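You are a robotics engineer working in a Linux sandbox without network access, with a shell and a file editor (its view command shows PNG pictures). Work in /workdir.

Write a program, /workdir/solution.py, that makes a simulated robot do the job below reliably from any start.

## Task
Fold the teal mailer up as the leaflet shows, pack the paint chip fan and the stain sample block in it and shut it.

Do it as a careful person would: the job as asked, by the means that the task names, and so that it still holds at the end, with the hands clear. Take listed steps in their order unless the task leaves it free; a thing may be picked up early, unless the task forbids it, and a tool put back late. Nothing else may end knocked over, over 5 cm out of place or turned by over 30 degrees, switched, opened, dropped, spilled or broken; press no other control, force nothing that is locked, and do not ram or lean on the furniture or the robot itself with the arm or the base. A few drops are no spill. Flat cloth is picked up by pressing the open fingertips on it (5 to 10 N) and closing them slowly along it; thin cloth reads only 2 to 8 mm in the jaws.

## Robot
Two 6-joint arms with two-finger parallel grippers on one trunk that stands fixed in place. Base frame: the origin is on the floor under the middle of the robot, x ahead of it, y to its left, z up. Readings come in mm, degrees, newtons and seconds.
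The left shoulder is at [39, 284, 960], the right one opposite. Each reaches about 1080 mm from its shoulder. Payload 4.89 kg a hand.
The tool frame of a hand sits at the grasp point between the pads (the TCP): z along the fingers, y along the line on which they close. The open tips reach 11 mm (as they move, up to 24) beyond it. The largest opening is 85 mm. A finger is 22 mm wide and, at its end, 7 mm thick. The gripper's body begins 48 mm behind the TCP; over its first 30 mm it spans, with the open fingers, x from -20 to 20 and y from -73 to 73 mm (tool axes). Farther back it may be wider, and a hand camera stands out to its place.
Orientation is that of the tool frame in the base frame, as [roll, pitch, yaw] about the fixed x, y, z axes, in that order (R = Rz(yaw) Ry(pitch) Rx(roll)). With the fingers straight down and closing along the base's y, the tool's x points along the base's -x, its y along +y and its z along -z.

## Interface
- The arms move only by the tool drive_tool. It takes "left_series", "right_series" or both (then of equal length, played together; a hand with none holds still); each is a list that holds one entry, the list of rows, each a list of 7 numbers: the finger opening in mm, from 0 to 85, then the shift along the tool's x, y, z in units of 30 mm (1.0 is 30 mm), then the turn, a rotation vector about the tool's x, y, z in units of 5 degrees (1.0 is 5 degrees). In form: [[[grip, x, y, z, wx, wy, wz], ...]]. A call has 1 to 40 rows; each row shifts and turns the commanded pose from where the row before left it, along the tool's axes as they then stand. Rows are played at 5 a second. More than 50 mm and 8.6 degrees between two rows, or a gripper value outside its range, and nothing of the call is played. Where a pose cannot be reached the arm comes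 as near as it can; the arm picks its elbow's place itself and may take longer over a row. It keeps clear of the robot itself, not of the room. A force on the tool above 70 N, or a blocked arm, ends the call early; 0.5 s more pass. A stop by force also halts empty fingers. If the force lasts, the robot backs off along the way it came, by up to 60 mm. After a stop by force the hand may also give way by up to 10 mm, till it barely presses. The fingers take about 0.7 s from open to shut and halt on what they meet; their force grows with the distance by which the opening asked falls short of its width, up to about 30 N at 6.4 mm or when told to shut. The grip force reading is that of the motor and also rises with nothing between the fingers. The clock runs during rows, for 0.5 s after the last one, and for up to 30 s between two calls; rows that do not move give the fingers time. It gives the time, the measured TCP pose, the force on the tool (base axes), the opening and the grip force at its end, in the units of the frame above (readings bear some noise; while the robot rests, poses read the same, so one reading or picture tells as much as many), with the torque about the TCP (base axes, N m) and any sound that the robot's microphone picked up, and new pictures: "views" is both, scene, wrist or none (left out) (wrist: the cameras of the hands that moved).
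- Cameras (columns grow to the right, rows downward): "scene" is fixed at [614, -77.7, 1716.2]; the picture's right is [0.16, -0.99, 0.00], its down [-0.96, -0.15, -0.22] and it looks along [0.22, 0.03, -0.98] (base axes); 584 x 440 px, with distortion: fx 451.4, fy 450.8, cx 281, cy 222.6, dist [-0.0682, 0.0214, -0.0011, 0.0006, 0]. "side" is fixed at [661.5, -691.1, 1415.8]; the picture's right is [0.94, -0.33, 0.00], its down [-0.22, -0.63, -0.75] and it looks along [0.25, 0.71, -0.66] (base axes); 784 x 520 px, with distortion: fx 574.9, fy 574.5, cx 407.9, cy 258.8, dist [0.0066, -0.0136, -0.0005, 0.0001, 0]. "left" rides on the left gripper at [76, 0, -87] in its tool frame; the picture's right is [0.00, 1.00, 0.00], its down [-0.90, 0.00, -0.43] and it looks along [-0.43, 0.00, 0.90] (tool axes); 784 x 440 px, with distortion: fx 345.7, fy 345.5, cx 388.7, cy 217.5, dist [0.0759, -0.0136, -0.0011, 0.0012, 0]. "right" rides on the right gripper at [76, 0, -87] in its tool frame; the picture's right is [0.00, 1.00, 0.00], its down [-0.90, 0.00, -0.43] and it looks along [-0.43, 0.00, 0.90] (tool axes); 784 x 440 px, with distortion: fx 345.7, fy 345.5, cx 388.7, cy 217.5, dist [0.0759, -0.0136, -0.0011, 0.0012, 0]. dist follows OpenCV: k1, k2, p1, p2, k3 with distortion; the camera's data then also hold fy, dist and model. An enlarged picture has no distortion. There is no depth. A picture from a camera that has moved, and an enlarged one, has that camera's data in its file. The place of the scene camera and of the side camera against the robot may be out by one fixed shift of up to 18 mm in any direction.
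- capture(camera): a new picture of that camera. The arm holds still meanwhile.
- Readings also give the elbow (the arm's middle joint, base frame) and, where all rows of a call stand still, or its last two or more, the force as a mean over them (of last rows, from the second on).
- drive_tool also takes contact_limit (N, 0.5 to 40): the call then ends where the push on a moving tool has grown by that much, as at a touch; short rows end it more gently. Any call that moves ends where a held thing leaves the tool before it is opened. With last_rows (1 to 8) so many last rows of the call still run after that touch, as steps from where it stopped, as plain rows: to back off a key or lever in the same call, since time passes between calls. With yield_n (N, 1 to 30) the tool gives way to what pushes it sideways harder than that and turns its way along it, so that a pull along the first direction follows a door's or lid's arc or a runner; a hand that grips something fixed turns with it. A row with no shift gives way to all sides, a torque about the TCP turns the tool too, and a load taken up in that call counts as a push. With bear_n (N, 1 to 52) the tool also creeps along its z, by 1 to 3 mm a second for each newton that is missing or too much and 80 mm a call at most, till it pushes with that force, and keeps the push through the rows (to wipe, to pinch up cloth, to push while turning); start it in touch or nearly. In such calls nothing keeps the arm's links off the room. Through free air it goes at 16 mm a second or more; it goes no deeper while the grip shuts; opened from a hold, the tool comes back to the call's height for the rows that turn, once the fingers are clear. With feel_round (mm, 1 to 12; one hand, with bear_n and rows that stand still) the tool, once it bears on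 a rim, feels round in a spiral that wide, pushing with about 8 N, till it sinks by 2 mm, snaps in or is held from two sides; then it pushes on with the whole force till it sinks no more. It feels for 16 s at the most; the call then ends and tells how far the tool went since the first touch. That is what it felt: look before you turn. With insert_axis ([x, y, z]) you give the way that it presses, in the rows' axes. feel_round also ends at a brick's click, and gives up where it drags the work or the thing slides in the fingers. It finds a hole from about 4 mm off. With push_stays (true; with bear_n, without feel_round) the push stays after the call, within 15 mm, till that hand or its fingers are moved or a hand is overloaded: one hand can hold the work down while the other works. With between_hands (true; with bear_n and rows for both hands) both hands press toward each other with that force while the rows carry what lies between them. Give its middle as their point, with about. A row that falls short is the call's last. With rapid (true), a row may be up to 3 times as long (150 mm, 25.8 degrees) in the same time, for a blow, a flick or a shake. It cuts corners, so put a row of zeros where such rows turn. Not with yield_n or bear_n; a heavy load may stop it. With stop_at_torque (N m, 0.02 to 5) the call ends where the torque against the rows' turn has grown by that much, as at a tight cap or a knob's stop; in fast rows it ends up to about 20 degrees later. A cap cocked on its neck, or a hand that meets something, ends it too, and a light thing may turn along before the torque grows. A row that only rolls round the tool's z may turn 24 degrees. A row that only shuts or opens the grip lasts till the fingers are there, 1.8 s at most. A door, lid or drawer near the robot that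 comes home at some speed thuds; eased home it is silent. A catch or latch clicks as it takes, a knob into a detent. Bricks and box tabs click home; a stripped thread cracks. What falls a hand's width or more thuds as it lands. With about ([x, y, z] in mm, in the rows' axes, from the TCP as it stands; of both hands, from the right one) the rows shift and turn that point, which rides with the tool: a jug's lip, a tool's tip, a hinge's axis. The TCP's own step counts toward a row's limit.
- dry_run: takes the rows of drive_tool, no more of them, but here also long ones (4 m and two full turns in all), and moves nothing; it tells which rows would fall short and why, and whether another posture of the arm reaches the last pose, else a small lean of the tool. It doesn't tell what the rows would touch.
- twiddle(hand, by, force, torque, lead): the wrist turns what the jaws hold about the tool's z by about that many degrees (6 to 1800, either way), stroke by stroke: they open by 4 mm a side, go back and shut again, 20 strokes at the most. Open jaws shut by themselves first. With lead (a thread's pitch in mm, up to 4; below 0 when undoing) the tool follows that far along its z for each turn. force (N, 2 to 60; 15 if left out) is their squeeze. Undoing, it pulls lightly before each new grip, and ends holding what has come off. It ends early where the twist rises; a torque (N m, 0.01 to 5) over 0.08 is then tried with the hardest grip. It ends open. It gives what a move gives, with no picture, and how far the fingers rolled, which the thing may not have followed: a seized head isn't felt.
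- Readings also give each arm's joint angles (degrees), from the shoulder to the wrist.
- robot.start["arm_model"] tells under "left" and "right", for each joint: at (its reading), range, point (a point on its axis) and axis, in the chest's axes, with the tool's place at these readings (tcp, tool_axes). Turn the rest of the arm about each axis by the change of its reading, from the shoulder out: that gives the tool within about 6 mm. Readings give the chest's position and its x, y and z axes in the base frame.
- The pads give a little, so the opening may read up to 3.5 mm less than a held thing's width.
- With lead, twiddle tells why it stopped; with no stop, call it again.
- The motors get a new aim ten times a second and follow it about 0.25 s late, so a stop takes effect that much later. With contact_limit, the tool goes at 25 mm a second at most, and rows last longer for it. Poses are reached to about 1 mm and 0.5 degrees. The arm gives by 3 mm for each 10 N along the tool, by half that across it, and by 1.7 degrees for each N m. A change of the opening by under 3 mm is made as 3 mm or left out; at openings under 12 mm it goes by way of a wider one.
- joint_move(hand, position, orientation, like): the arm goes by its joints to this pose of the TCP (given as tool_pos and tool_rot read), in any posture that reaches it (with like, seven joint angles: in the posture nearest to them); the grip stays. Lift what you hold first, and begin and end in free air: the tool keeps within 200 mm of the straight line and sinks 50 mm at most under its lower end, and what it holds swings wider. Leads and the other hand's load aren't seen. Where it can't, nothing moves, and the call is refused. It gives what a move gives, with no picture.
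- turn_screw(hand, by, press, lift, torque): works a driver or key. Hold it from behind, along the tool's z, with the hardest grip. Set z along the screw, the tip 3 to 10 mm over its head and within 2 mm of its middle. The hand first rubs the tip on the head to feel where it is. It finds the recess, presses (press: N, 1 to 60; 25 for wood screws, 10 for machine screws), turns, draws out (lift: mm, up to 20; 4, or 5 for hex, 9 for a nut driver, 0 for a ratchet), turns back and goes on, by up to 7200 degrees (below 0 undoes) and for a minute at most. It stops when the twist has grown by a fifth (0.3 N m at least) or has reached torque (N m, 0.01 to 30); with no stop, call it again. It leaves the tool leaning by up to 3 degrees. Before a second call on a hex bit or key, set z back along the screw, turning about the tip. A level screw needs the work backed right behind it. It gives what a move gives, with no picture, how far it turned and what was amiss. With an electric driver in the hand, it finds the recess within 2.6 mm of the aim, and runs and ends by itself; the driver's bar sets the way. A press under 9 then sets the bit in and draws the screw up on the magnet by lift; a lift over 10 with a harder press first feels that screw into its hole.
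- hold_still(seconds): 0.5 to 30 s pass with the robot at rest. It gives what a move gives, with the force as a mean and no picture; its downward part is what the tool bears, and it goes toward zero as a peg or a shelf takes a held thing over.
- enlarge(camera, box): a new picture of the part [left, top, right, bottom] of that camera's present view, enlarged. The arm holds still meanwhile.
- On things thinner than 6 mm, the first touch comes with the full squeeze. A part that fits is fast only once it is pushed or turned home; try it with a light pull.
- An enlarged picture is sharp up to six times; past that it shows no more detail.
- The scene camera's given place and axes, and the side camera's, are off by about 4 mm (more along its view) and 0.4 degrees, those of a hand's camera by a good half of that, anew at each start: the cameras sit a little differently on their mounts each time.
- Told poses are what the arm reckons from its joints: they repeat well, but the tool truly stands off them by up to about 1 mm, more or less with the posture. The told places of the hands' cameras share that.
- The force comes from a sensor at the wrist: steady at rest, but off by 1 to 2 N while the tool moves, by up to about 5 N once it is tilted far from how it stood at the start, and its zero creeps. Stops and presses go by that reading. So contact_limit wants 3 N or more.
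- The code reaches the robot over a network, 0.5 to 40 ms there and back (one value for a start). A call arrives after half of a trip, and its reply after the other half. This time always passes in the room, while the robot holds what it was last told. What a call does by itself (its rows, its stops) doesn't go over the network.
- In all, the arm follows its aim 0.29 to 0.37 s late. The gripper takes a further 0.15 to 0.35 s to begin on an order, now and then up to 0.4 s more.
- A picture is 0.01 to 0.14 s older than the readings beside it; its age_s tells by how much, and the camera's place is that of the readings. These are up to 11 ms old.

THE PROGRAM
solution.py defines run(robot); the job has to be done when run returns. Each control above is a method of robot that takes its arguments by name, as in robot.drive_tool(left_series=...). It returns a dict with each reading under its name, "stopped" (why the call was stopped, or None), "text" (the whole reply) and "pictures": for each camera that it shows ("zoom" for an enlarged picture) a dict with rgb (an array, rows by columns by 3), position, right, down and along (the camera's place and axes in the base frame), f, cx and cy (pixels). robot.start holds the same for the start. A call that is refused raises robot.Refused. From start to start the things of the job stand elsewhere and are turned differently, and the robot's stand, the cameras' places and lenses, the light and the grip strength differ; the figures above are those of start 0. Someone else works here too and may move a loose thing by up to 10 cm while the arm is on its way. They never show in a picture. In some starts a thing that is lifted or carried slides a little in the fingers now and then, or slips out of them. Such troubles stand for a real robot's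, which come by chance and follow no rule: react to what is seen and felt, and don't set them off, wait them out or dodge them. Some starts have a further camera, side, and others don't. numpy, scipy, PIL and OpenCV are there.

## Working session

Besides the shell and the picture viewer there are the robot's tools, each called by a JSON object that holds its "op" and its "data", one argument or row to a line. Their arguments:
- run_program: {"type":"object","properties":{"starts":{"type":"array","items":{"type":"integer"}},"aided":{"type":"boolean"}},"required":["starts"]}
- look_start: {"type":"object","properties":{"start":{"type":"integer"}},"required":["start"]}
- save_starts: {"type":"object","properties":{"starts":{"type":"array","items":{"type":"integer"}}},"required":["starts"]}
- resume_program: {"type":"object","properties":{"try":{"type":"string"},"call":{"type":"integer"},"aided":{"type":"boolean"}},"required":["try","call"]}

Start 0 reads:
clock: 0.0
left_tool_pos: [616.6, 197.8, 1006.4]
left_tool_rot: [-180.0, 0.0, 179.9]
left_ft_force: [0.0, 0.0, 0.0]
left_wrist_torque: [0.0, 0.0, 0.0]
left_width: 85.1
left_grasp_force: 0.0
left_joint angles: [8.8, 15.2, 0.0, 92.9, 108.1, 90.0, 8.7]
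left_elbow: [169.0, 396.0, 1369.9]
right_tool_pos: [527.5, -275.9, 964.2]
right_tool_rot: [179.9, 0.0, 180.0]
right_ft_force: [0.0, 0.0, 0.0]
right_wrist_torque: [0.0, 0.0, 0.0]
right_width: 85.1
right_grasp_force: 0.0
right_joint angles: [1.2, 2.9, 0.0, 114.2, 117.1, 89.9, 1.2]
right_elbow: [81.2, -412.9, 1384.0]
chest position: [-0.1, 0.0, 960.0]
chest axes: [[1.0, -0.0004, 0.0], [0.0004, 1.0, 0.0], [0.0, 0.0, 1.0]]
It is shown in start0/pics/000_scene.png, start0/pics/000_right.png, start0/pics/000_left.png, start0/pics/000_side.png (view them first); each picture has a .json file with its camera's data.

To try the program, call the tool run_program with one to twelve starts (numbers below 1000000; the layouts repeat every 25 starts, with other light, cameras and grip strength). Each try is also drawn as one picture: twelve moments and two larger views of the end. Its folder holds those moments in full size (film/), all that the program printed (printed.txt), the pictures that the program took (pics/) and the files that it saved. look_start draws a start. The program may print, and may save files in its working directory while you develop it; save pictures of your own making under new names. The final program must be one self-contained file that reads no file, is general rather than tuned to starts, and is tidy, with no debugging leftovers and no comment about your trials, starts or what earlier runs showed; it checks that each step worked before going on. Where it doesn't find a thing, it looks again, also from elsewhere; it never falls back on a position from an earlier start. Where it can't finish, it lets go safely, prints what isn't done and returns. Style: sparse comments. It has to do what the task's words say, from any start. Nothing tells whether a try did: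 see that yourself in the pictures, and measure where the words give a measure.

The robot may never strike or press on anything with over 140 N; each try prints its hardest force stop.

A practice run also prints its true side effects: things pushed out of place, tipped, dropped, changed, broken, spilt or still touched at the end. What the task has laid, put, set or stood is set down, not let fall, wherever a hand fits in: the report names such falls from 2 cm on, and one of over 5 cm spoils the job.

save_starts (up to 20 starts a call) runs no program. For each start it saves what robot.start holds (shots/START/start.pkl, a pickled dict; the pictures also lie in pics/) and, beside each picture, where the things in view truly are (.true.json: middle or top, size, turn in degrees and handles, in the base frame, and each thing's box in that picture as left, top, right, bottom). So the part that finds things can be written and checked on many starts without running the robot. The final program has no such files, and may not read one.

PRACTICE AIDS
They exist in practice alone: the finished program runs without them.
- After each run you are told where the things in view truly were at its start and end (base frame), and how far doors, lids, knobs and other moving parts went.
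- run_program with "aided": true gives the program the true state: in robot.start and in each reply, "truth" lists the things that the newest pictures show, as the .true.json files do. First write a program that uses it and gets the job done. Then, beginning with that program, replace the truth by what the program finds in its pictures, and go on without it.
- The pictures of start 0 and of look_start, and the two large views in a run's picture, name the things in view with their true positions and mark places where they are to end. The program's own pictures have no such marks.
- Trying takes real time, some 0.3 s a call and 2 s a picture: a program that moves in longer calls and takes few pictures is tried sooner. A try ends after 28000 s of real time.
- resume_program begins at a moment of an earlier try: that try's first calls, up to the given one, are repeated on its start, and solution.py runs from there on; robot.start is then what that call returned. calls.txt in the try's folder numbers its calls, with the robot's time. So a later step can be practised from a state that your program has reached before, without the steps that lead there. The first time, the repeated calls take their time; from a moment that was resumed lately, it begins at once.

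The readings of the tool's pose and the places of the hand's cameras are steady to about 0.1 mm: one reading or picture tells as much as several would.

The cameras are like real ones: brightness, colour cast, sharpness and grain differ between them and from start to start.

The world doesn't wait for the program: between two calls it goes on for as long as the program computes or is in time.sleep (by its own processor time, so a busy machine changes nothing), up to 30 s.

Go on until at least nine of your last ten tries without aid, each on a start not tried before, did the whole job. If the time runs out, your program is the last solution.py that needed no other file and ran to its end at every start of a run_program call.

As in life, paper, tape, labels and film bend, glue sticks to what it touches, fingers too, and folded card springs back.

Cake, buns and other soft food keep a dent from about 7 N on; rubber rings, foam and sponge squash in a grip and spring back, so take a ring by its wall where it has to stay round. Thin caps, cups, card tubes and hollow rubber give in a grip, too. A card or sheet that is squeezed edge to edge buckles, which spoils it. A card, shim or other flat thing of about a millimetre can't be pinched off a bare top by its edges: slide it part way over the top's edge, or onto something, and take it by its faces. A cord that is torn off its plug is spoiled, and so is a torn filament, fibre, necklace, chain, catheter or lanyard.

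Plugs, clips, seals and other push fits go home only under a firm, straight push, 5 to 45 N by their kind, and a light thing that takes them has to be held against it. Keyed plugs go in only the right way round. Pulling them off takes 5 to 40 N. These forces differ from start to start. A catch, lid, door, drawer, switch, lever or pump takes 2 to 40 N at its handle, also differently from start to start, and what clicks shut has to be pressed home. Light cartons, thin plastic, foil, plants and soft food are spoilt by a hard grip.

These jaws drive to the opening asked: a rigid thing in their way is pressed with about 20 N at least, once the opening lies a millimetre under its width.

```bash
cd /workdir; ls -laR . | head -50; cat start0/pics/*.json; nproc; free -g; python3 -c "import cv2, numpy, scipy; print(cv2.__version__, numpy.__version__, scipy.__version__)"
```

```text
.:
total 16
drwxr-xr-x  4 agent agent 4096 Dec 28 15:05 .
drwxr-xr-x 22 root  root  4096 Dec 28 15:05 ..
drwxr-xr-x  2 agent agent 4096 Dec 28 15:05 pics
drwxr-xr-x  3 agent agent 4096 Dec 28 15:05 start0

./pics:
total 8
drwxr-xr-x 2 agent agent 4096 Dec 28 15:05 .
drwxr-xr-x 4 agent agent 4096 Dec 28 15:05 ..

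./start0:
total 12
drwxr-xr-x 3 agent agent 4096 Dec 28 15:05 .
drwxr-xr-x 4 agent agent 4096 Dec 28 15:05 ..
drwxr-xr-x 2 agent agent 4096 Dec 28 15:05 pics

./start0/pics:
total 1852
drwxr-xr-x 2 agent agent   4096 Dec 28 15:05 .
drwxr-xr-x 3 agent agent   4096 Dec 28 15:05 ..
-rw-r--r-- 1 agent agent    272 Jan  1  1970 000_left.json
-rw-r--r-- 1 agent agent 469612 Jan  1  1970 000_left.png
-rw-r--r-- 1 agent agent    273 Jan  1  1970 000_right.json
-rw-r--r-- 1 agent agent 445265 Jan  1  1970 000_right.png
-rw-r--r-- 1 agent agent    275 Jan  1  1970 000_scene.json
-rw-r--r-- 1 agent agent 358905 Jan  1  1970 000_scene.png
-rw-r--r-- 1 agent agent    275 Jan  1  1970 000_side.json
-rw-r--r-- 1 agent agent 592055 Jan  1  1970 000_side.png
{"position": [541.2, 197.0, 1093.1], "right": [0.002, 1.0, 0.0002], "down": [0.9022, -0.0019, 0.4312], "along": [0.4312, -0.0006, -0.9022], "f": 345.7, "cx": 388.7, "cy": 217.5, "fy": 345.5, "dist": [0.0759, -0.0136, -0.0011, 0.0012, 0], "model": "radial", "age_s": 0.103}{"position": [452.0, -274.6, 1051.0], "right": [-0.0007, 1.0, 0.0015], "down": [0.9019, 0.0001, 0.4319], "along": [0.4319, 0.0016, -0.9019], "f": 345.7, "cx": 388.7, "cy": 217.5, "fy": 345.5, "dist": [0.0759, -0.0136, -0.0011, 0.0012, 0], "model": "radial", "age_s": 0.102}{"position": [614.0, -77.7, 1716.2], "right": [0.1558, -0.9878, 0.0], "down": [-0.9635, -0.1519, -0.2204], "along": [0.2177, 0.0343, -0.9754], "f": 451.4, "cx": 281.0, "cy": 222.6, "fy": 450.8, "dist": [-0.0682, 0.0214, -0.0011, 0.0006, 0], "model": "radial", "age_s": 0.104}{"position": [661.5, -691.1, 1415.8], "right": [0.9447, -0.3279, 0.0], "down": [-0.2179, -0.6277, -0.7473], "along": [0.2451, 0.706, -0.6645], "f": 574.9, "cx": 407.9, "cy": 258.8, "fy": 574.5, "dist": [0.0066, -0.0136, -0.0005,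 0.0001, 0], "model": "radial", "age_s": 0.107}2
               total        used        free      shared  buff/cache   available
Mem:               3           0           3           0           0           3
Swap:              0           0           0
4.12.0 2.3.5 1.16.1
```

View /workdir/start0/pics/000_scene.png

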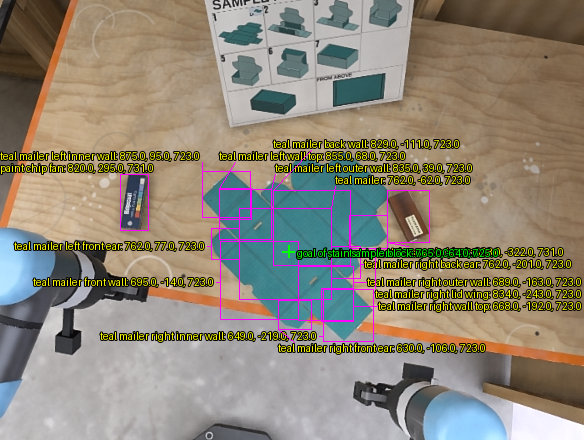

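View /workdir/start0/pics/000_side.png

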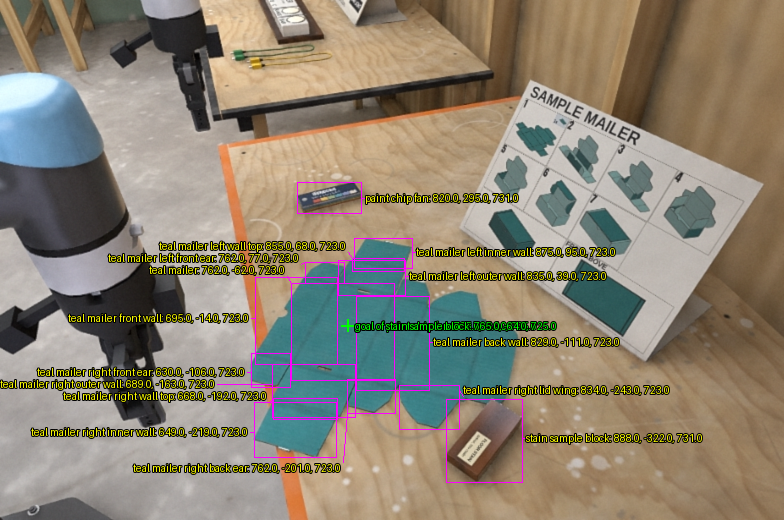

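View /workdir/start0/pics/000_left.png

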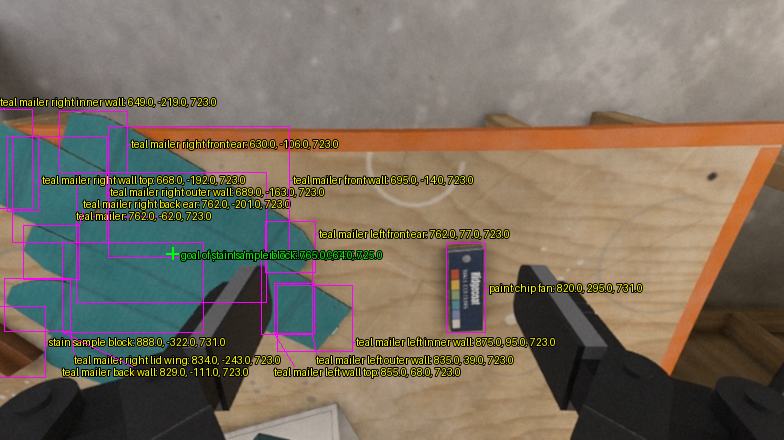

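View /workdir/start0/pics/000_right.png

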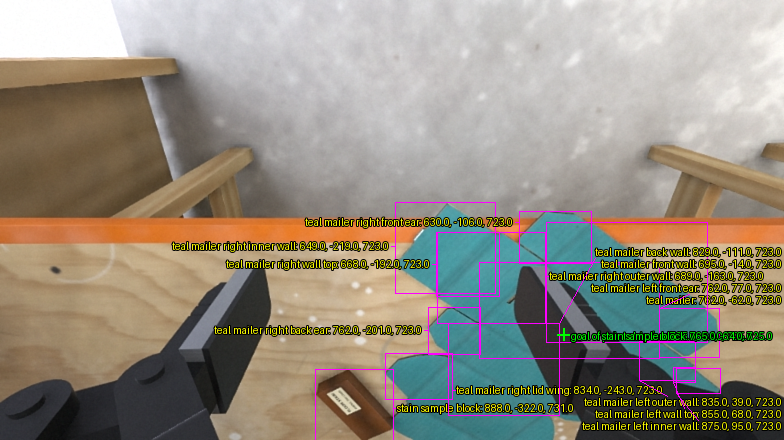

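{"op": "save_starts", "data": {
  "starts": [0,1,2,3,4,5,6,7,8,9,10,11]
}}

```text
shots/0: start.pkl, pics/000_scene.true.json, pics/000_right.true.json, pics/000_left.true.json, pics/000_side.true.json
shots/1: start.pkl, pics/000_scene.true.json, pics/000_right.true.json, pics/000_left.true.json, pics/000_side.true.json
shots/2: start.pkl, pics/000_scene.true.json, pics/000_right.true.json, pics/000_left.true.json, pics/000_side.true.json
shots/3: start.pkl, pics/000_scene.true.json, pics/000_right.true.json, pics/000_left.true.json, pics/000_side.true.json
shots/4: start.pkl, pics/000_scene.true.json, pics/000_right.true.json, pics/000_left.true.json, pics/000_side.true.json
shots/5: start.pkl, pics/000_scene.true.json, pics/000_right.true.json, pics/000_left.true.json, pics/000_side.true.json
shots/6: start.pkl, pics/000_scene.true.json, pics/000_right.true.json, pics/000_left.true.json, pics/000_side.true.json
shots/7: start.pkl, pics/000_scene.true.json, pics/000_right.true.json, pics/000_left.true.json, pics/000_side.true.json
shots/8: start.pkl, pics/000_scene.true.json, pics/000_right.true.json, pics/000_left.true.json, pics/000_side.true.json
shots/9: start.pkl, pics/000_scene.true.json, pics/000_right.true.json, pics/000_left.true.json, pics/000_side.true.json
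shots/10: start.pkl, pics/000_scene.true.json, pics/000_right.true.json, pics/000_left.true.json, pics/000_side.true.json
shots/11: start.pkl, pics/000_scene.true.json, pics/000_right.true.json, pics/000_left.true.json, pics/000_side.true.json
```

```bash
cd /workdir; ls -R . | head -60
```

```text
.:
pics
shots
start0

./pics:

./shots:
0
1
10
11
2
3
4
5
6
7
8
9

./shots/0:
pics
start.pkl

./shots/0/pics:
000_left.json
000_left.png
000_left.true.json
000_right.json
000_right.png
000_right.true.json
000_scene.json
000_scene.png
000_scene.true.json
000_side.json
000_side.png
000_side.true.json

./shots/1:
pics
start.pkl

./shots/1/pics:
000_left.json
000_left.png
000_left.true.json
000_right.json
000_right.png
000_right.true.json
000_scene.json
000_scene.png
000_scene.true.json
000_side.json
000_side.png
000_side.true.json

./shots/10:
pics
start.pkl
```

```bash
cd /workdir; cat shots/0/pics/000_scene.true.json; echo; python3 -c "
import pickle
d=pickle.load(open('shots/0/start.pkl','rb'))
for k,v in d.items():
    if k=='pictures':
        for c,p in v.items(): print(c,{a:(b.shape if hasattr(b,'shape') else b) for a,b in p.items()})
    else: print(k,':',v)
"
```

```text
{"time_s": 0.0, "things": [{"name": "teal mailer", "centre": [762.0, -62.0, 723.0], "size": [186.0, 103.0, 3.0], "yaw": -126.0, "tilt": 0, "foot_top_z": [722.0, 725.0], "box": [239, 208, 331, 299]}, {"name": "paint chip fan", "centre": [820.0, 295.0, 731.0], "size": [125.0, 42.0, 18.0], "yaw": 5.0, "tilt": 0, "foot_top_z": [722.0, 739.0], "box": [120, 174, 148, 230]}, {"name": "teal mailer inside", "top": [765.0, -64.0, 725.0], "size": [142.0, 76.0], "yaw": -126.0}, {"name": "stain sample block", "centre": [888.0, -322.0, 731.0], "size": [110.0, 50.0, 18.0], "yaw": -148.0, "tilt": 0, "foot_top_z": [722.0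, 740.0], "box": [387, 190, 429, 242]}, {"name": "teal mailer right inner wall", "centre": [649.0, -219.0, 723.0], "handles": [[635.0, -238.0, 723.0]], "moves": "turns", "axis": [-0.81, 0.58, 0.0], "pivot": [667.0, -194.0, 723.0], "now": -0.0, "shut_open": [90.0, 0.0], "box": [323, 289, 373, 341]}, {"name": "teal mailer right wall top", "centre": [668.0, -192.0, 723.0], "moves": "turns", "axis": [-0.81, 0.58, 0.0], "pivot": [671.0, -189.0, 723.0], "now": -0.0, "shut_open": [90.0, 0.0], "box": [321, 288, 353, 321]}, {"name": "teal mailer right outer wall", "centre": [689.0, -163.0, 723.0], "moves": "turns", "axis": [-0.81, 0.58, 0.0], "pivot": [707.0, -138.0, 723.0], "now": -0.0, "shut_open": [90.0, 0.0], "box": [298, 266, 353, 320]}, {"name": "teal mailer right front ear", "centre": [630.0, -106.0, 723.0], "handles": [[623.0, -122.0, 723.0]], "moves": "turns", "axis": [-0.81, 0.58, 0.0], "pivot": [641.0, -86.0, 723.0], "now": -0.0, "shut_open": [90.0, 0.0], "box": [278, 300, 311, 329]}, {"name": "teal mailer left front ear", "centre": [762.0, 77.0, 723.0], "handles": [[775.0, 88.0, 723.0]], "moves": "turns", "axis": [0.81, -0.58, 0.0], "pivot": [747.0, 60.0, 723.0], "now": -0.0, "shut_open": [90.0, 0.0], "box": [211, 228, 239, 259]}, {"name": "teal mailer right back ear", "centre": [762.0, -201.0, 723.0], "handles": [[749.0, -213.0, 723.0]], "moves": "turns", "axis": [-0.81, 0.58, 0.0], "pivot": [777.0, -184.0, 723.0], "now": 0.0, "shut_open": [90.0, 0.0], "box": [331, 246, 360, 278]}, {"name": "teal mailer front wall", "centre": [695.0, -14.0, 723.0], "moves": "turns", "axis": [0.58, 0.81, 0.0], "pivot": [720.0, -32.0, 723.0], "now": 0.0, "shut_open": [90.0, 0.0], "box": [220, 241, 298, 319]}, {"name": "teal mailer right lid wing", "centre": [834.0, -243.0, 723.0], "handles":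 [[828.0, -268.0, 723.0]], "moves": "turns", "axis": [-0.81, 0.58, 0.0], "pivot": [846.0, -224.0, 723.0], "now": 0.0, "shut_open": [90.0, 0.0], "box": [349, 215, 387, 248]}, {"name": "teal mailer left outer wall", "centre": [835.0, 39.0, 723.0], "moves": "turns", "axis": [0.81, -0.58, 0.0], "pivot": [817.0, 14.0, 723.0], "now": -0.0, "shut_open": [90.0, 0.0], "box": [219, 189, 271, 239]}, {"name": "teal mailer left wall top", "centre": [855.0, 68.0, 723.0], "moves": "turns", "axis": [0.81, -0.58, 0.0], "pivot": [853.0, 65.0, 723.0], "now": -0.0, "shut_open": [90.0, 0.0], "box": [219, 188, 251, 219]}, {"name": "teal mailer left inner wall", "centre": [875.0, 95.0, 723.0], "handles": [[889.0, 114.0, 723.0]], "moves": "turns", "axis": [0.81, -0.58, 0.0], "pivot": [857.0, 70.0, 723.0], "now": -0.0, "shut_open": [90.0, 0.0], "box": [202, 171, 250, 217]}, {"name": "teal mailer back wall", "centre": [829.0, -111.0, 723.0], "moves": "turns", "axis": [-0.58, -0.81, 0.0], "pivot": [804.0, -92.0, 723.0], "now": -0.0, "shut_open": [90.0, 0.0], "box": [273, 190, 350, 265]}]}
stopped : None
text : clock: 0.0
left_tool_pos: [616.6, 197.8, 1006.4]
left_tool_rot: [-180.0, 0.0, 179.9]
left_ft_force: [0.0, 0.0, 0.0]
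left_wrist_torque: [0.0, 0.0, 0.0]
left_width: 85.1
left_grasp_force: 0.0
left_joint angles: [8.8, 15.2, 0.0, 92.9, 108.1, 90.0, 8.7]
left_elbow: [169.0, 396.0, 1369.9]
right_tool_pos: [527.5, -275.9, 964.2]
right_tool_rot: [179.9, 0.0, 180.0]
right_ft_force: [0.0, 0.0, 0.0]
right_wrist_torque: [0.0, 0.0, 0.0]
right_width: 85.1
right_grasp_force: 0.0
right_joint angles: [1.2, 2.9, 0.0, 114.2, 117.1, 89.9, 1.2]
right_elbow: [81.2, -412.9, 1384.0]
chest position: [-0.1, 0.0, 960.0]
chest axes: [[1.0, -0.0004, 0.0], [0.0004, 1.0, 0.0], [0.0, 0.0, 1.0]]
clock : 0.0
left_tool_pos : [616.6, 197.8, 1006.4]
left_tool_rot : [-180.0, 0.0, 179.9]
left_ft_force : [0.0, 0.0, 0.0]
left_wrist_torque : [0.0, 0.0, 0.0]
left_width : 85.1
left_grasp_force : 0.0
left_joint angles : [8.8, 15.2, 0.0, 92.9, 108.1, 90.0, 8.7]
left_elbow : [169.0, 396.0, 1369.9]
right_tool_pos : [527.5, -275.9, 964.2]
right_tool_rot : [179.9, 0.0, 180.0]
right_ft_force : [0.0, 0.0, 0.0]
right_wrist_torque : [0.0, 0.0, 0.0]
right_width : 85.1
right_grasp_force : 0.0
right_joint angles : [1.2, 2.9, 0.0, 114.2, 117.1, 89.9, 1.2]
right_elbow : [81.2, -412.9, 1384.0]
chest position : [-0.1, 0.0, 960.0]
chest axes : [[1.0, -0.0004, 0.0], [0.0004, 1.0, 0.0], [0.0, 0.0, 1.0]]
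scene {'position': (3,), 'right': (3,), 'down': (3,), 'along': (3,), 'f': 451.4, 'cx': 281.0, 'cy': 222.6, 'fy': 450.8, 'dist': (5,), 'model': 'radial', 'age_s': 0.104, 'rgb': (440, 584, 3)}
right {'position': (3,), 'right': (3,), 'down': (3,), 'along': (3,), 'f': 345.7, 'cx': 388.7, 'cy': 217.5, 'fy': 345.5, 'dist': (5,), 'model': 'radial', 'age_s': 0.102, 'rgb': (440, 784, 3)}
left {'position': (3,), 'right': (3,), 'down': (3,), 'along': (3,), 'f': 345.7, 'cx': 388.7, 'cy': 217.5, 'fy': 345.5, 'dist': (5,), 'model': 'radial', 'age_s': 0.103, 'rgb': (440, 784, 3)}
side {'position': (3,), 'right': (3,), 'down': (3,), 'along': (3,), 'f': 574.9, 'cx': 407.9, 'cy': 258.8, 'fy': 574.5, 'dist': (5,), 'model': 'radial', 'age_s': 0.107, 'rgb': (520, 784, 3)}
arm_model : {'left': {'at': [8.82, 15.2, 0.0, 92.89, 108.07, 89.99, 8.71], 'range': [[-170.0, 170.0], [-95.0, 112.0], [0.0, 0.0], [2.0, 164.0], [-66.0, 273.0], [-170.0, 170.0], [-175.0, 175.0]], 'point': [[60.0, 420.0, 0.0], [38.9, 283.6, 0.0], [38.9, 283.6, 0.0], [169.0, 396.0, 410.1], [537.2, 338.9, 288.4], [517.8, 213.4, 288.4], [616.6, 198.1, 188.4]], 'axis': [[0.0, 0.0, -1.0], [0.1532, 0.9882, 0.0], [0.0, 0.0, 0.0], [0.1532, 0.9882, 0.0], [-0.1532, -0.9882, 0.0], [0.9882, -0.1532, -0.0003], [0.0003, 0.0002, 1.0]], 'slides': [False, False, False, False, False, False, False], 'tcp': [616.5, 198.0, 46.4], 'tool_axes': [[-1.0, 0.0018, 0.0003], [0.0018, 1.0, -0.0002], [-0.0003, -0.0002, -1.0]]}, 'right': {'at': [1.24, 2.91, 0.0, 114.15, 117.08, 89.93, 1.19], 'range': [[-170.0, 170.0], [-95.0, 112.0], [0.0, 0.0], [2.0, 164.0], [-66.0, 273.0], [-170.0, 170.0], [-175.0, 175.0]], 'point': [[60.0, -420.0, 0.0], [57.0, -282.0, 0.0], [57.0, -282.0, 0.0], [81.4, -412.5, 424.5], [430.4, -405.0, 246.1], [427.7, -278.0, 246.1], [527.7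, -275.8, 146.2]], 'axis': [[0.0, 0.0, 1.0], [-0.0216, 0.9998, 0.0], [0.0, 0.0, 0.0], [-0.0216, 0.9998, 0.0], [0.0216, -0.9998, 0.0], [-0.9998, -0.0216, -0.0004], [0.0004, 0.0012, -1.0]], 'slides': [False, False, False, False, False, False, False], 'tcp': [527.7, -275.6, 4.1], 'tool_axes': [[-1.0, -0.0007, -0.0004], [-0.0007, 1.0, 0.0012], [0.0004, 0.0012, -1.0]]}}
```

{"op": "save_starts", "data": {
  "starts": [12,13,14,15,16,17,18,19,20,21,22,23,24]
}}

```text
shots/12: start.pkl, pics/000_scene.true.json, pics/000_right.true.json, pics/000_left.true.json, pics/000_side.true.json
shots/13: start.pkl, pics/000_scene.true.json, pics/000_right.true.json, pics/000_left.true.json, pics/000_side.true.json
shots/14: start.pkl, pics/000_scene.true.json, pics/000_right.true.json, pics/000_left.true.json, pics/000_side.true.json
shots/15: start.pkl, pics/000_scene.true.json, pics/000_right.true.json, pics/000_left.true.json, pics/000_side.true.json
shots/16: start.pkl, pics/000_scene.true.json, pics/000_right.true.json, pics/000_left.true.json, pics/000_side.true.json
shots/17: start.pkl, pics/000_scene.true.json, pics/000_right.true.json, pics/000_left.true.json, pics/000_side.true.json
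shots/18: start.pkl, pics/000_scene.true.json, pics/000_right.true.json, pics/000_left.true.json, pics/000_side.true.json
shots/19: start.pkl, pics/000_scene.true.json, pics/000_right.true.json, pics/000_left.true.json, pics/000_side.true.json
shots/20: start.pkl, pics/000_scene.true.json, pics/000_right.true.json, pics/000_left.true.json, pics/000_side.true.json
shots/21: start.pkl, pics/000_scene.true.json, pics/000_right.true.json, pics/000_left.true.json, pics/000_side.true.json
shots/22: start.pkl, pics/000_scene.true.json, pics/000_right.true.json, pics/000_left.true.json, pics/000_side.true.json
shots/23: start.pkl, pics/000_scene.true.json, pics/000_right.true.json, pics/000_left.true.json, pics/000_side.true.json
shots/24: start.pkl, pics/000_scene.true.json, pics/000_right.true.json, pics/000_left.true.json, pics/000_side.true.json
```

```bash
cd /workdir; mkdir -p dev; cat > dev/summ.py <<'E'
import json,glob,pickle,numpy as np
for s in range(25):
    T={}
    for f in glob.glob(f'shots/{s}/pics/*.true.json'):
        for t in json.load(open(f))['things']: T[t['name']]=t
    d=pickle.load(open(f'shots/{s}/start.pkl','rb'))
    print(s, list(d['pictures']), d['chest position'], d['left_tool_pos'], d['right_tool_pos'])
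    for n,t in T.items():
        if 'moves' not in t: print('   ',n,t.get('centre',t.get('top')),t['size'],t['yaw'],t.get('foot_top_z'))
    print('   ',len([n for n in T if 'moves' in T[n]]), set(n for n in T if 'moves' in T[n])-set(['teal mailer '+x for x in 'right inner wall,right wall top,right outer wall,right front ear,left front ear,right back ear,front wall,right lid wing,left outer wall,left wall top,left inner wall,back wall'.split(',')]))
E
python3 dev/summ.py
python3 -c "
from PIL import Image
for k in range(3):
    W=Image.new('RGB',(584*3,440*3))
    for i in range(9):
        s=k*9+i
        if s<25: W.paste(Image.open(f'shots/{s}/pics/000_scene.png').resize((584,440)),(584*(i%3),440*(i//3)))
    W.save(f'dev/sheet{k}.png')
"
```

```text
0 ['scene', 'right', 'left', 'side'] [-0.1, 0.0, 960.0] [616.6, 197.8, 1006.4] [527.5, -275.9, 964.2]
    teal mailer [762.0, -62.0, 723.0] [186.0, 103.0, 3.0] -126.0 [722.0, 725.0]
    paint chip fan [820.0, 295.0, 731.0] [125.0, 42.0, 18.0] 5.0 [722.0, 739.0]
    teal mailer inside [765.0, -64.0, 725.0] [142.0, 76.0] -126.0 None
    stain sample block [888.0, -322.0, 731.0] [110.0, 50.0, 18.0] -148.0 [722.0, 740.0]
    12 set()
1 ['scene', 'right', 'left', 'side'] [-0.1, -0.1, 960.0] [703.3, 326.3, 979.1] [519.5, -209.9, 1059.9]
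    teal mailer [735.0, 26.0, 723.0] [186.0, 103.0, 3.0] -120.0 [722.0, 725.0]
    paint chip fan [960.0, 214.0, 731.0] [125.0, 42.0, 18.0] 24.0 [722.0, 739.0]
    teal mailer inside [738.0, 24.0, 725.0] [142.0, 76.0] -120.0 None
    stain sample block [702.0, -297.0, 731.0] [110.0, 50.0, 18.0] 110.0 [722.0, 740.0]
    12 {'teal mailer left back ear'}
2 ['scene', 'right', 'left', 'side'] [0.1, 0.0, 960.0] [547.1, 256.9, 1062.3] [642.6, -177.9, 974.3]
    teal mailer [771.0, 37.0, 723.0] [186.0, 103.0, 3.0] -72.0 [722.0, 725.0]
    paint chip fan [674.0, 390.0, 731.0] [125.0, 42.0, 18.0] 56.0 [722.0, 739.0]
    teal mailer inside [775.0, 38.0, 725.0] [142.0, 76.0] -72.0 None
    stain sample block [768.0, -239.0, 731.0] [110.0, 50.0, 18.0] -39.0 [722.0, 740.0]
    12 set()
3 ['scene', 'right', 'left', 'side'] [-0.0, 0.0, 959.9] [704.5, 294.3, 1001.4] [516.9, -219.1, 1002.8]
    teal mailer [781.0, -33.0, 723.0] [186.0, 103.0, 3.0] -147.0 [722.0, 725.0]
    paint chip fan [835.0, 505.0, 731.0] [125.0, 42.0, 18.0] -113.0 [722.0, 739.0]
    teal mailer inside [783.0, -36.0, 725.0] [142.0, 76.0] -147.0 None
    stain sample block [703.0, -248.0, 731.0] [110.0, 50.0, 18.0] -84.0 [722.0, 740.0]
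    12 set()
4 ['scene', 'right', 'left', 'side'] [-0.1, 0.1, 960.1] [636.8, 301.1, 965.9] [569.4, -265.9, 970.2]
    teal mailer [711.0, -12.0, 723.0] [186.0, 103.0, 3.0] -68.0 [722.0, 725.0]
    paint chip fan [829.0, 332.0, 731.0] [125.0, 42.0, 18.0] -61.0 [722.0, 739.0]
    teal mailer inside [715.0, -11.0, 725.0] [142.0, 76.0] -68.0 None
    stain sample block [682.0, -302.0, 731.0] [110.0, 50.0, 18.0] -166.0 [722.0, 740.0]
    12 {'teal mailer left lid wing', 'teal mailer left back ear'}
5 ['scene', 'right', 'left', 'side'] [0.1, 0.0, 960.0] [590.0, 437.6, 1047.3] [631.1, -188.2, 1058.7]
    teal mailer [856.0, 154.0, 723.0] [186.0, 103.0, 3.0] 114.0 [722.0, 725.0]
    paint chip fan [834.0, 437.0, 731.0] [125.0, 42.0, 18.0] 104.0 [722.0, 739.0]
    teal mailer inside [852.0, 153.0, 725.0] [142.0, 76.0] 114.0 None
    stain sample block [739.0, -215.0, 731.0] [110.0, 50.0, 18.0] 164.0 [722.0, 740.0]
    9 {'teal mailer tuck flap', 'teal mailer left lid wing', 'teal mailer lid', 'teal mailer left back ear'}
6 ['scene', 'right', 'left', 'side'] [0.1, -0.0, 960.1] [532.7, 293.6, 956.0] [555.5, -253.8, 974.6]
    teal mailer [861.0, 42.0, 723.0] [186.0, 103.0, 3.0] 114.0 [722.0, 725.0]
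    paint chip fan [776.0, 315.0, 731.0] [125.0, 42.0, 18.0] 32.0 [722.0, 739.0]
    teal mailer inside [858.0, 41.0, 725.0] [142.0, 76.0] 114.0 None
    stain sample block [753.0, -357.0, 731.0] [110.0, 50.0, 18.0] 164.0 [722.0, 740.0]
    11 {'teal mailer tuck flap', 'teal mailer left lid wing', 'teal mailer lid', 'teal mailer left back ear'}
7 ['scene', 'right', 'left', 'side'] [-0.1, 0.0, 960.0] [547.8, 285.3, 958.0] [596.6, -126.4, 1054.4]
    teal mailer [772.0, 188.0, 723.0] [186.0, 103.0, 3.0] 152.0 [722.0, 725.0]
    paint chip fan [692.0, 413.0, 731.0] [125.0, 42.0, 18.0] -173.0 [722.0, 739.0]
    teal mailer inside [770.0, 185.0, 725.0] [142.0, 76.0] 152.0 None
    stain sample block [766.0, -373.0, 731.0] [110.0, 50.0, 18.0] 153.0 [722.0, 740.0]
    12 {'teal mailer tuck flap', 'teal mailer left lid wing', 'teal mailer lid', 'teal mailer left back ear'}
8 ['scene', 'right', 'left', 'side'] [0.2, -0.0, 960.0] [651.1, 336.5, 1058.6] [516.9, -216.0, 1041.2]
    teal mailer [770.0, 24.0, 723.0] [186.0, 103.0, 3.0] -60.0 [722.0, 725.0]
    paint chip fan [751.0, 344.0, 731.0] [125.0, 42.0, 18.0] -124.0 [722.0, 739.0]
    teal mailer inside [773.0, 26.0, 725.0] [142.0, 76.0] -60.0 None
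    stain sample block [658.0, -323.0, 731.0] [110.0, 50.0, 18.0] -83.0 [722.0, 740.0]
    8 {'teal mailer left lid wing', 'teal mailer left back ear'}
9 ['scene', 'right', 'left', 'side'] [-0.1, -0.1, 960.1] [651.9, 267.0, 979.1] [522.8, -202.0, 1001.3]
    teal mailer [749.0, -24.0, 723.0] [186.0, 103.0, 3.0] -73.0 [722.0, 725.0]
    paint chip fan [683.0, 342.0, 731.0] [125.0, 42.0, 18.0] 108.0 [722.0, 739.0]
    teal mailer inside [752.0, -22.0, 725.0] [142.0, 76.0] -73.0 None
    stain sample block [940.0, -289.0, 731.0] [110.0, 50.0, 18.0] 67.0 [722.0, 740.0]
    12 {'teal mailer left lid wing', 'teal mailer left back ear'}
10 ['scene', 'right', 'left', 'side'] [0.1, -0.0, 959.8] [561.9, 268.3, 1056.1] [513.6, -225.2, 1038.5]
    teal mailer [774.0, 62.0, 723.0] [186.0, 103.0, 3.0] -134.0 [722.0, 725.0]
    paint chip fan [819.0, 309.0, 731.0] [125.0, 42.0, 18.0] -158.0 [722.0, 739.0]
    teal mailer inside [777.0, 60.0, 725.0] [142.0, 76.0] -134.0 None
    stain sample block [723.0, -354.0, 731.0] [110.0, 50.0, 18.0] -129.0 [722.0, 740.0]
    8 set()
11 ['scene', 'right', 'left', 'side'] [-0.0, -0.2, 960.2] [665.9, 213.1, 973.9] [681.5, -342.4, 1034.6]
    teal mailer [692.0, -45.0, 723.0] [186.0, 103.0, 3.0] -89.0 [722.0, 725.0]
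    paint chip fan [717.0, 329.0, 731.0] [125.0, 42.0, 18.0] 6.0 [722.0, 739.0]
    teal mailer inside [696.0, -45.0, 725.0] [142.0, 76.0] -89.0 None
    stain sample block [860.0, -325.0, 731.0] [110.0, 50.0, 18.0] 24.0 [722.0, 740.0]
    12 {'teal mailer left lid wing', 'teal mailer left back ear'}
12 ['scene', 'right', 'left', 'side'] [-0.1, 0.0, 959.8] [574.2, 351.0, 990.4] [590.9, -102.9, 1059.7]
    teal mailer [711.0, 101.0, 723.0] [186.0, 103.0, 3.0] -55.0 [722.0, 725.0]
    paint chip fan [657.0, 430.0, 731.0] [125.0, 42.0, 18.0] 172.0 [722.0, 739.0]
    teal mailer inside [714.0, 103.0, 725.0] [142.0, 76.0] -55.0 None
    stain sample block [826.0, -190.0, 731.0] [110.0, 50.0, 18.0] 38.0 [722.0, 740.0]
    12 {'teal mailer left lid wing', 'teal mailer left back ear'}
13 ['scene', 'right', 'left', 'side'] [0.1, -0.0, 959.8] [695.5, 321.4, 969.3] [385.2, -622.5, 971.5]
    teal mailer [760.0, 0.0, 723.0] [186.0, 103.0, 3.0] -101.0 [722.0, 725.0]
    paint chip fan [800.0, 293.0, 731.0] [125.0, 42.0, 18.0] -37.0 [722.0, 739.0]
    teal mailer inside [764.0, -1.0, 725.0] [142.0, 76.0] -101.0 None
    stain sample block [787.0, -381.0, 731.0] [110.0, 50.0, 18.0] 10.0 [722.0, 740.0]
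    8 {'teal mailer left lid wing', 'teal mailer left back ear'}
14 ['scene', 'right', 'left', 'side'] [0.1, -0.2, 960.0] [587.7, 315.2, 979.0] [652.8, -224.4, 1028.9]
    teal mailer [779.0, 8.0, 723.0] [186.0, 103.0, 3.0] -65.0 [722.0, 725.0]
    paint chip fan [899.0, 325.0, 731.0] [125.0, 42.0, 18.0] 25.0 [722.0, 739.0]
    teal mailer inside [783.0, 10.0, 725.0] [142.0, 76.0] -65.0 None
    stain sample block [771.0, -309.0, 731.0] [110.0, 50.0, 18.0] -180.0 [722.0, 740.0]
    12 {'teal mailer left lid wing', 'teal mailer left back ear'}
15 ['scene', 'right', 'left', 'side'] [-0.0, 0.1, 960.0] [565.8, 262.1, 1019.5] [393.1, -600.3, 1003.5]
    teal mailer [798.0, 17.0, 723.0] [186.0, 103.0, 3.0] 22.0 [722.0, 725.0]
    paint chip fan [690.0, 387.0, 731.0] [125.0, 42.0, 18.0] 155.0 [722.0, 739.0]
    teal mailer inside [797.0, 20.0, 725.0] [142.0, 76.0] 22.0 None
    stain sample block [839.0, -242.0, 731.0] [110.0, 50.0, 18.0] 131.0 [722.0, 740.0]
    10 {'teal mailer tuck flap', 'teal mailer left lid wing', 'teal mailer lid', 'teal mailer left back ear'}
16 ['scene', 'right', 'left', 'side'] [0.1, 0.0, 960.0] [640.3, 344.8, 1013.8] [660.5, -226.8, 989.2]
    teal mailer [762.0, 54.0, 723.0] [186.0, 103.0, 3.0] -121.0 [722.0, 725.0]
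    paint chip fan [877.0, 365.0, 731.0] [125.0, 42.0, 18.0] 127.0 [722.0, 739.0]
    teal mailer inside [765.0, 52.0, 725.0] [142.0, 76.0] -121.0 None
    stain sample block [759.0, -284.0, 731.0] [110.0, 50.0, 18.0] -60.0 [722.0, 740.0]
    12 set()
17 ['scene', 'right', 'left', 'side'] [0.1, 0.0, 960.0] [666.0, 126.8, 966.6] [609.4, -296.5, 992.3]
    teal mailer [769.0, -117.0, 723.0] [186.0, 103.0, 3.0] -54.0 [722.0, 725.0]
    paint chip fan [762.0, 299.0, 731.0] [125.0, 42.0, 18.0] -127.0 [722.0, 739.0]
    teal mailer inside [772.0, -115.0, 725.0] [142.0, 76.0] -54.0 None
    stain sample block [724.0, -379.0, 731.0] [110.0, 50.0, 18.0] -77.0 [722.0, 740.0]
    12 {'teal mailer left lid wing', 'teal mailer lid', 'teal mailer left back ear'}
18 ['scene', 'right', 'left', 'side'] [-0.1, -0.0, 960.0] [619.7, 464.0, 974.7] [591.6, -138.4, 1025.6]
    teal mailer [750.0, 94.0, 723.0] [186.0, 103.0, 3.0] -30.0 [722.0, 725.0]
    paint chip fan [649.0, 470.0, 731.0] [125.0, 42.0, 18.0] 128.0 [722.0, 739.0]
    teal mailer inside [752.0, 97.0, 725.0] [142.0, 76.0] -30.0 None
    stain sample block [737.0, -178.0, 731.0] [110.0, 50.0, 18.0] -66.0 [722.0, 740.0]
    12 {'teal mailer tuck flap', 'teal mailer left lid wing', 'teal mailer lid', 'teal mailer left back ear'}
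19 ['scene', 'right', 'left', 'side'] [0.0, 0.0, 959.7] [706.2, 328.4, 996.1] [548.2, -250.9, 1045.2]
    teal mailer [720.0, -10.0, 723.0] [186.0, 103.0, 3.0] -76.0 [722.0, 725.0]
    paint chip fan [789.0, 301.0, 731.0] [125.0, 42.0, 18.0] 160.0 [722.0, 739.0]
    teal mailer inside [723.0, -9.0, 725.0] [142.0, 76.0] -76.0 None
    stain sample block [793.0, -321.0, 731.0] [110.0, 50.0, 18.0] 103.0 [722.0, 740.0]
    12 {'teal mailer left lid wing', 'teal mailer left back ear'}
20 ['scene', 'right', 'left', 'side'] [-0.1, -0.0, 960.1] [537.0, 321.1, 1040.6] [617.8, -160.6, 999.9]
    teal mailer [795.0, 136.0, 723.0] [186.0, 103.0, 3.0] -53.0 [722.0, 725.0]
    paint chip fan [808.0, 362.0, 731.0] [125.0, 42.0, 18.0] -151.0 [722.0, 739.0]
    teal mailer inside [798.0, 139.0, 725.0] [142.0, 76.0] -53.0 None
    stain sample block [777.0, -148.0, 731.0] [110.0, 50.0, 18.0] 149.0 [722.0, 740.0]
    10 {'teal mailer left back ear'}
21 ['scene', 'right', 'left', 'side'] [-0.0, -0.2, 960.1] [696.9, 296.8, 978.6] [579.4, -187.0, 1024.5]
    teal mailer [823.0, 82.0, 723.0] [186.0, 103.0, 3.0] 131.0 [722.0, 725.0]
    paint chip fan [813.0, 377.0, 731.0] [125.0, 42.0, 18.0] 19.0 [722.0, 739.0]
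    teal mailer inside [820.0, 79.0, 725.0] [142.0, 76.0] 131.0 None
    stain sample block [874.0, -306.0, 731.0] [110.0, 50.0, 18.0] 54.0 [722.0, 740.0]
    12 {'teal mailer tuck flap', 'teal mailer left lid wing', 'teal mailer lid', 'teal mailer left back ear'}
22 ['scene', 'right', 'left', 'side'] [0.0, 0.1, 960.1] [510.0, 466.4, 979.0] [591.7, -103.8, 1063.5]
    teal mailer [814.0, 236.0, 723.0] [186.0, 103.0, 3.0] -52.0 [722.0, 725.0]
    paint chip fan [725.0, 543.0, 731.0] [125.0, 42.0, 18.0] 0.0 [722.0, 739.0]
    teal mailer inside [817.0, 238.0, 725.0] [142.0, 76.0] -52.0 None
    stain sample block [830.0, -197.0, 731.0] [110.0, 50.0, 18.0] 59.0 [722.0, 740.0]
    6 {'teal mailer left back ear'}
23 ['scene', 'right', 'left', 'side'] [-0.0, -0.1, 960.1] [399.6, 598.9, 1007.4] [562.2, -337.8, 965.9]
    teal mailer [791.0, -69.0, 723.0] [186.0, 103.0, 3.0] -9.0 [722.0, 725.0]
    paint chip fan [885.0, 329.0, 731.0] [125.0, 42.0, 18.0] -126.0 [722.0, 739.0]
    teal mailer inside [792.0, -65.0, 725.0] [142.0, 76.0] -9.0 None
    stain sample block [832.0, -322.0, 731.0] [110.0, 50.0, 18.0] -10.0 [722.0, 740.0]
    6 set()
24 ['scene', 'right', 'left', 'side'] [-0.2, 0.1, 959.9] [579.6, 310.6, 996.8] [698.4, -282.8, 968.8]
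    teal mailer [724.0, 29.0, 723.0] [186.0, 103.0, 3.0] -106.0 [722.0, 725.0]
    paint chip fan [773.0, 337.0, 731.0] [125.0, 42.0, 18.0] -8.0 [722.0, 739.0]
    teal mailer inside [728.0, 28.0, 725.0] [142.0, 76.0] -106.0 None
    stain sample block [673.0, -391.0, 731.0] [110.0, 50.0, 18.0] 22.0 [722.0, 740.0]
    12 set()
```

View /workdir/dev/sheet0.png

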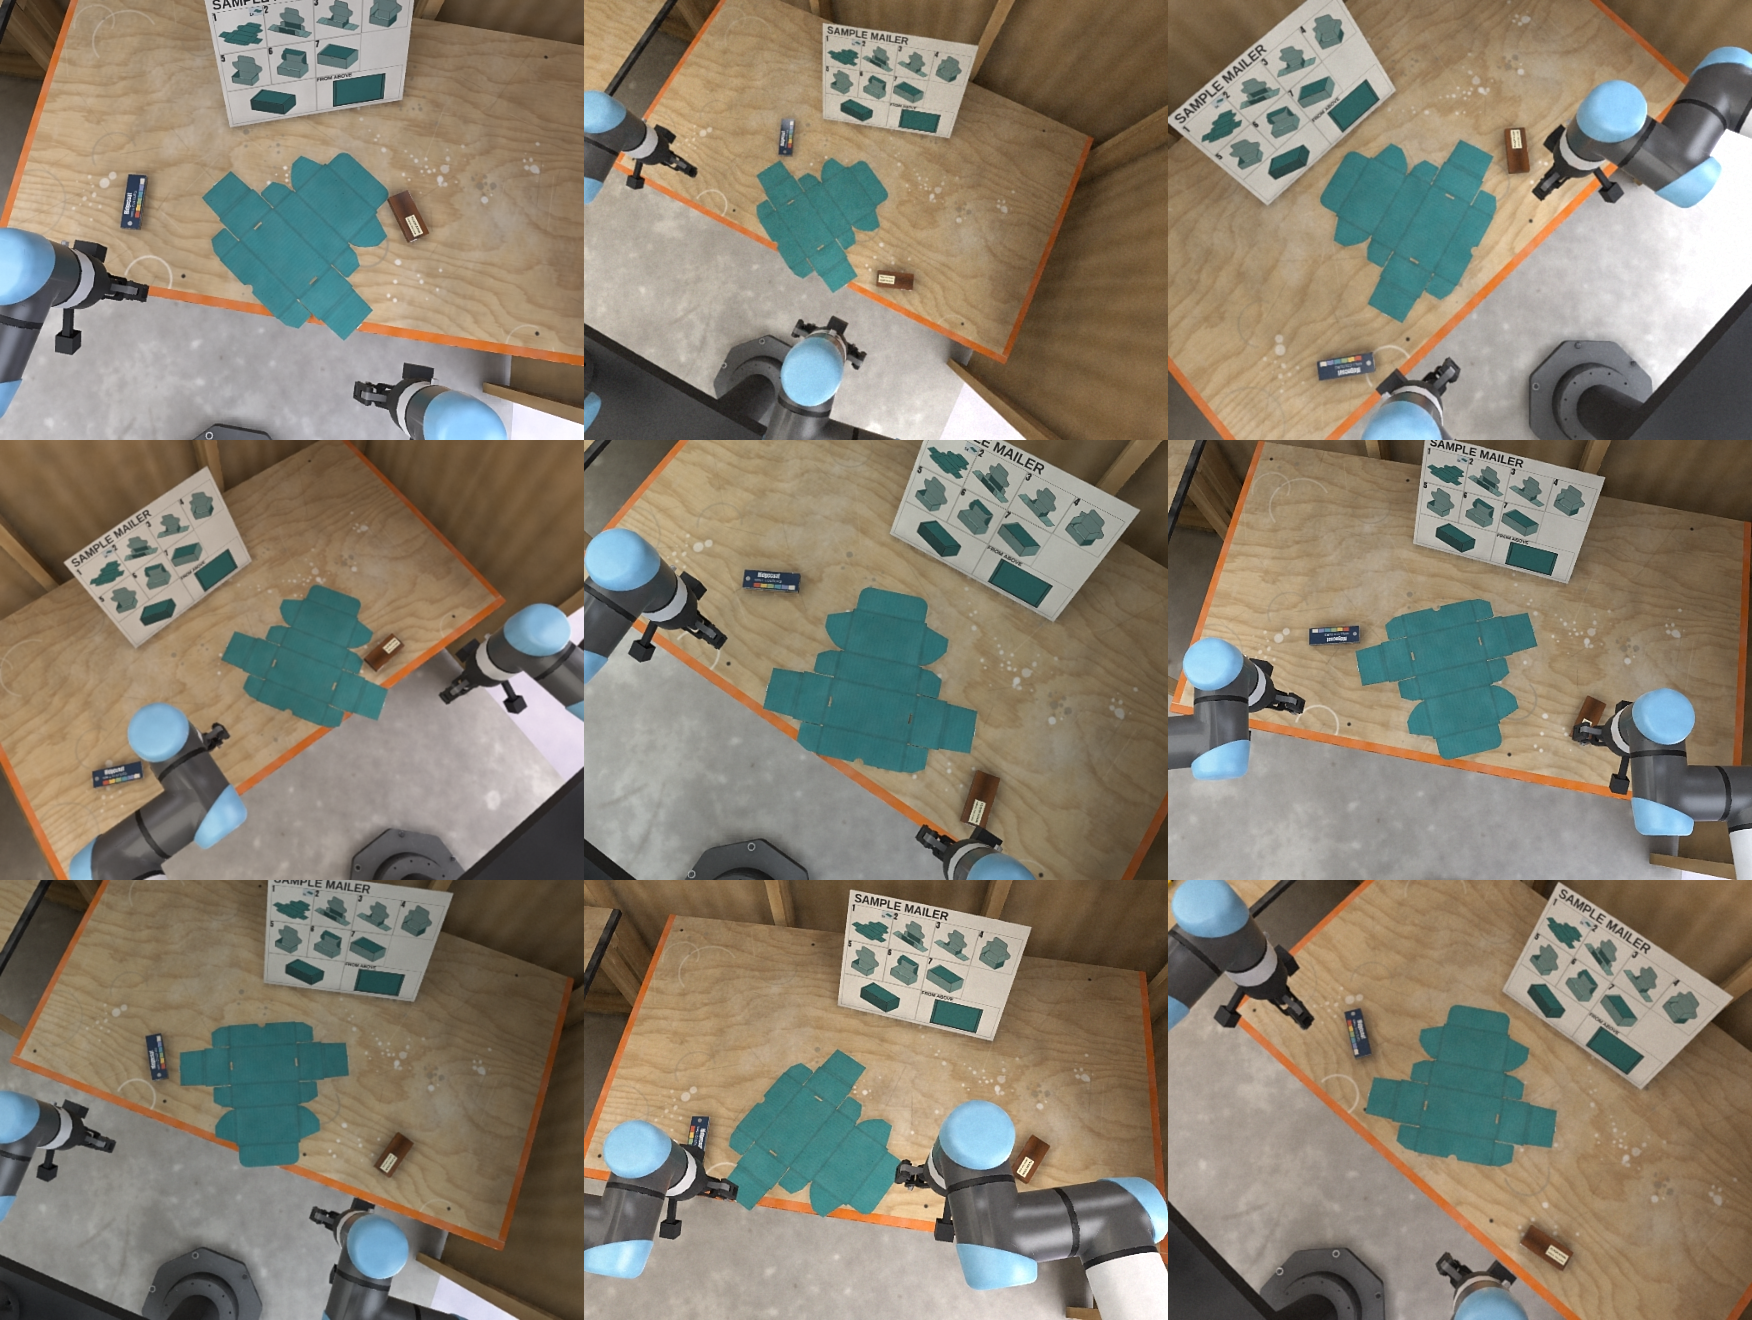

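```bash
cd /workdir; cat > solution.py <<'E'
import numpy as np, pickle, os, sys
from PIL import Image
def run(robot):
    print([a for a in dir(robot) if not a.startswith('_')])
    print(robot.start.get('truth'))
    for n,(c,b) in enumerate([('scene',[300,0,560,190]),('scene',[310,0,440,85]),('scene',[420,20,550,110]),('scene',[305,30,435,120]),('scene',[380,70,520,180]),('scene',[170,140,400,340]),('scene',[170,220,290,320]),('scene',[290,240,400,340]),('scene',[235,140,370,240])]):
        r=robot.enlarge(camera=c,box=b)
        p=r['pictures']['zoom']
        print({k:(v.shape if k=='rgb' else v) for k,v in p.items()}, r.get('clock'))
        Image.fromarray(p['rgb']).save(f'z{n}.png')
E
```

```text
(no output)
```

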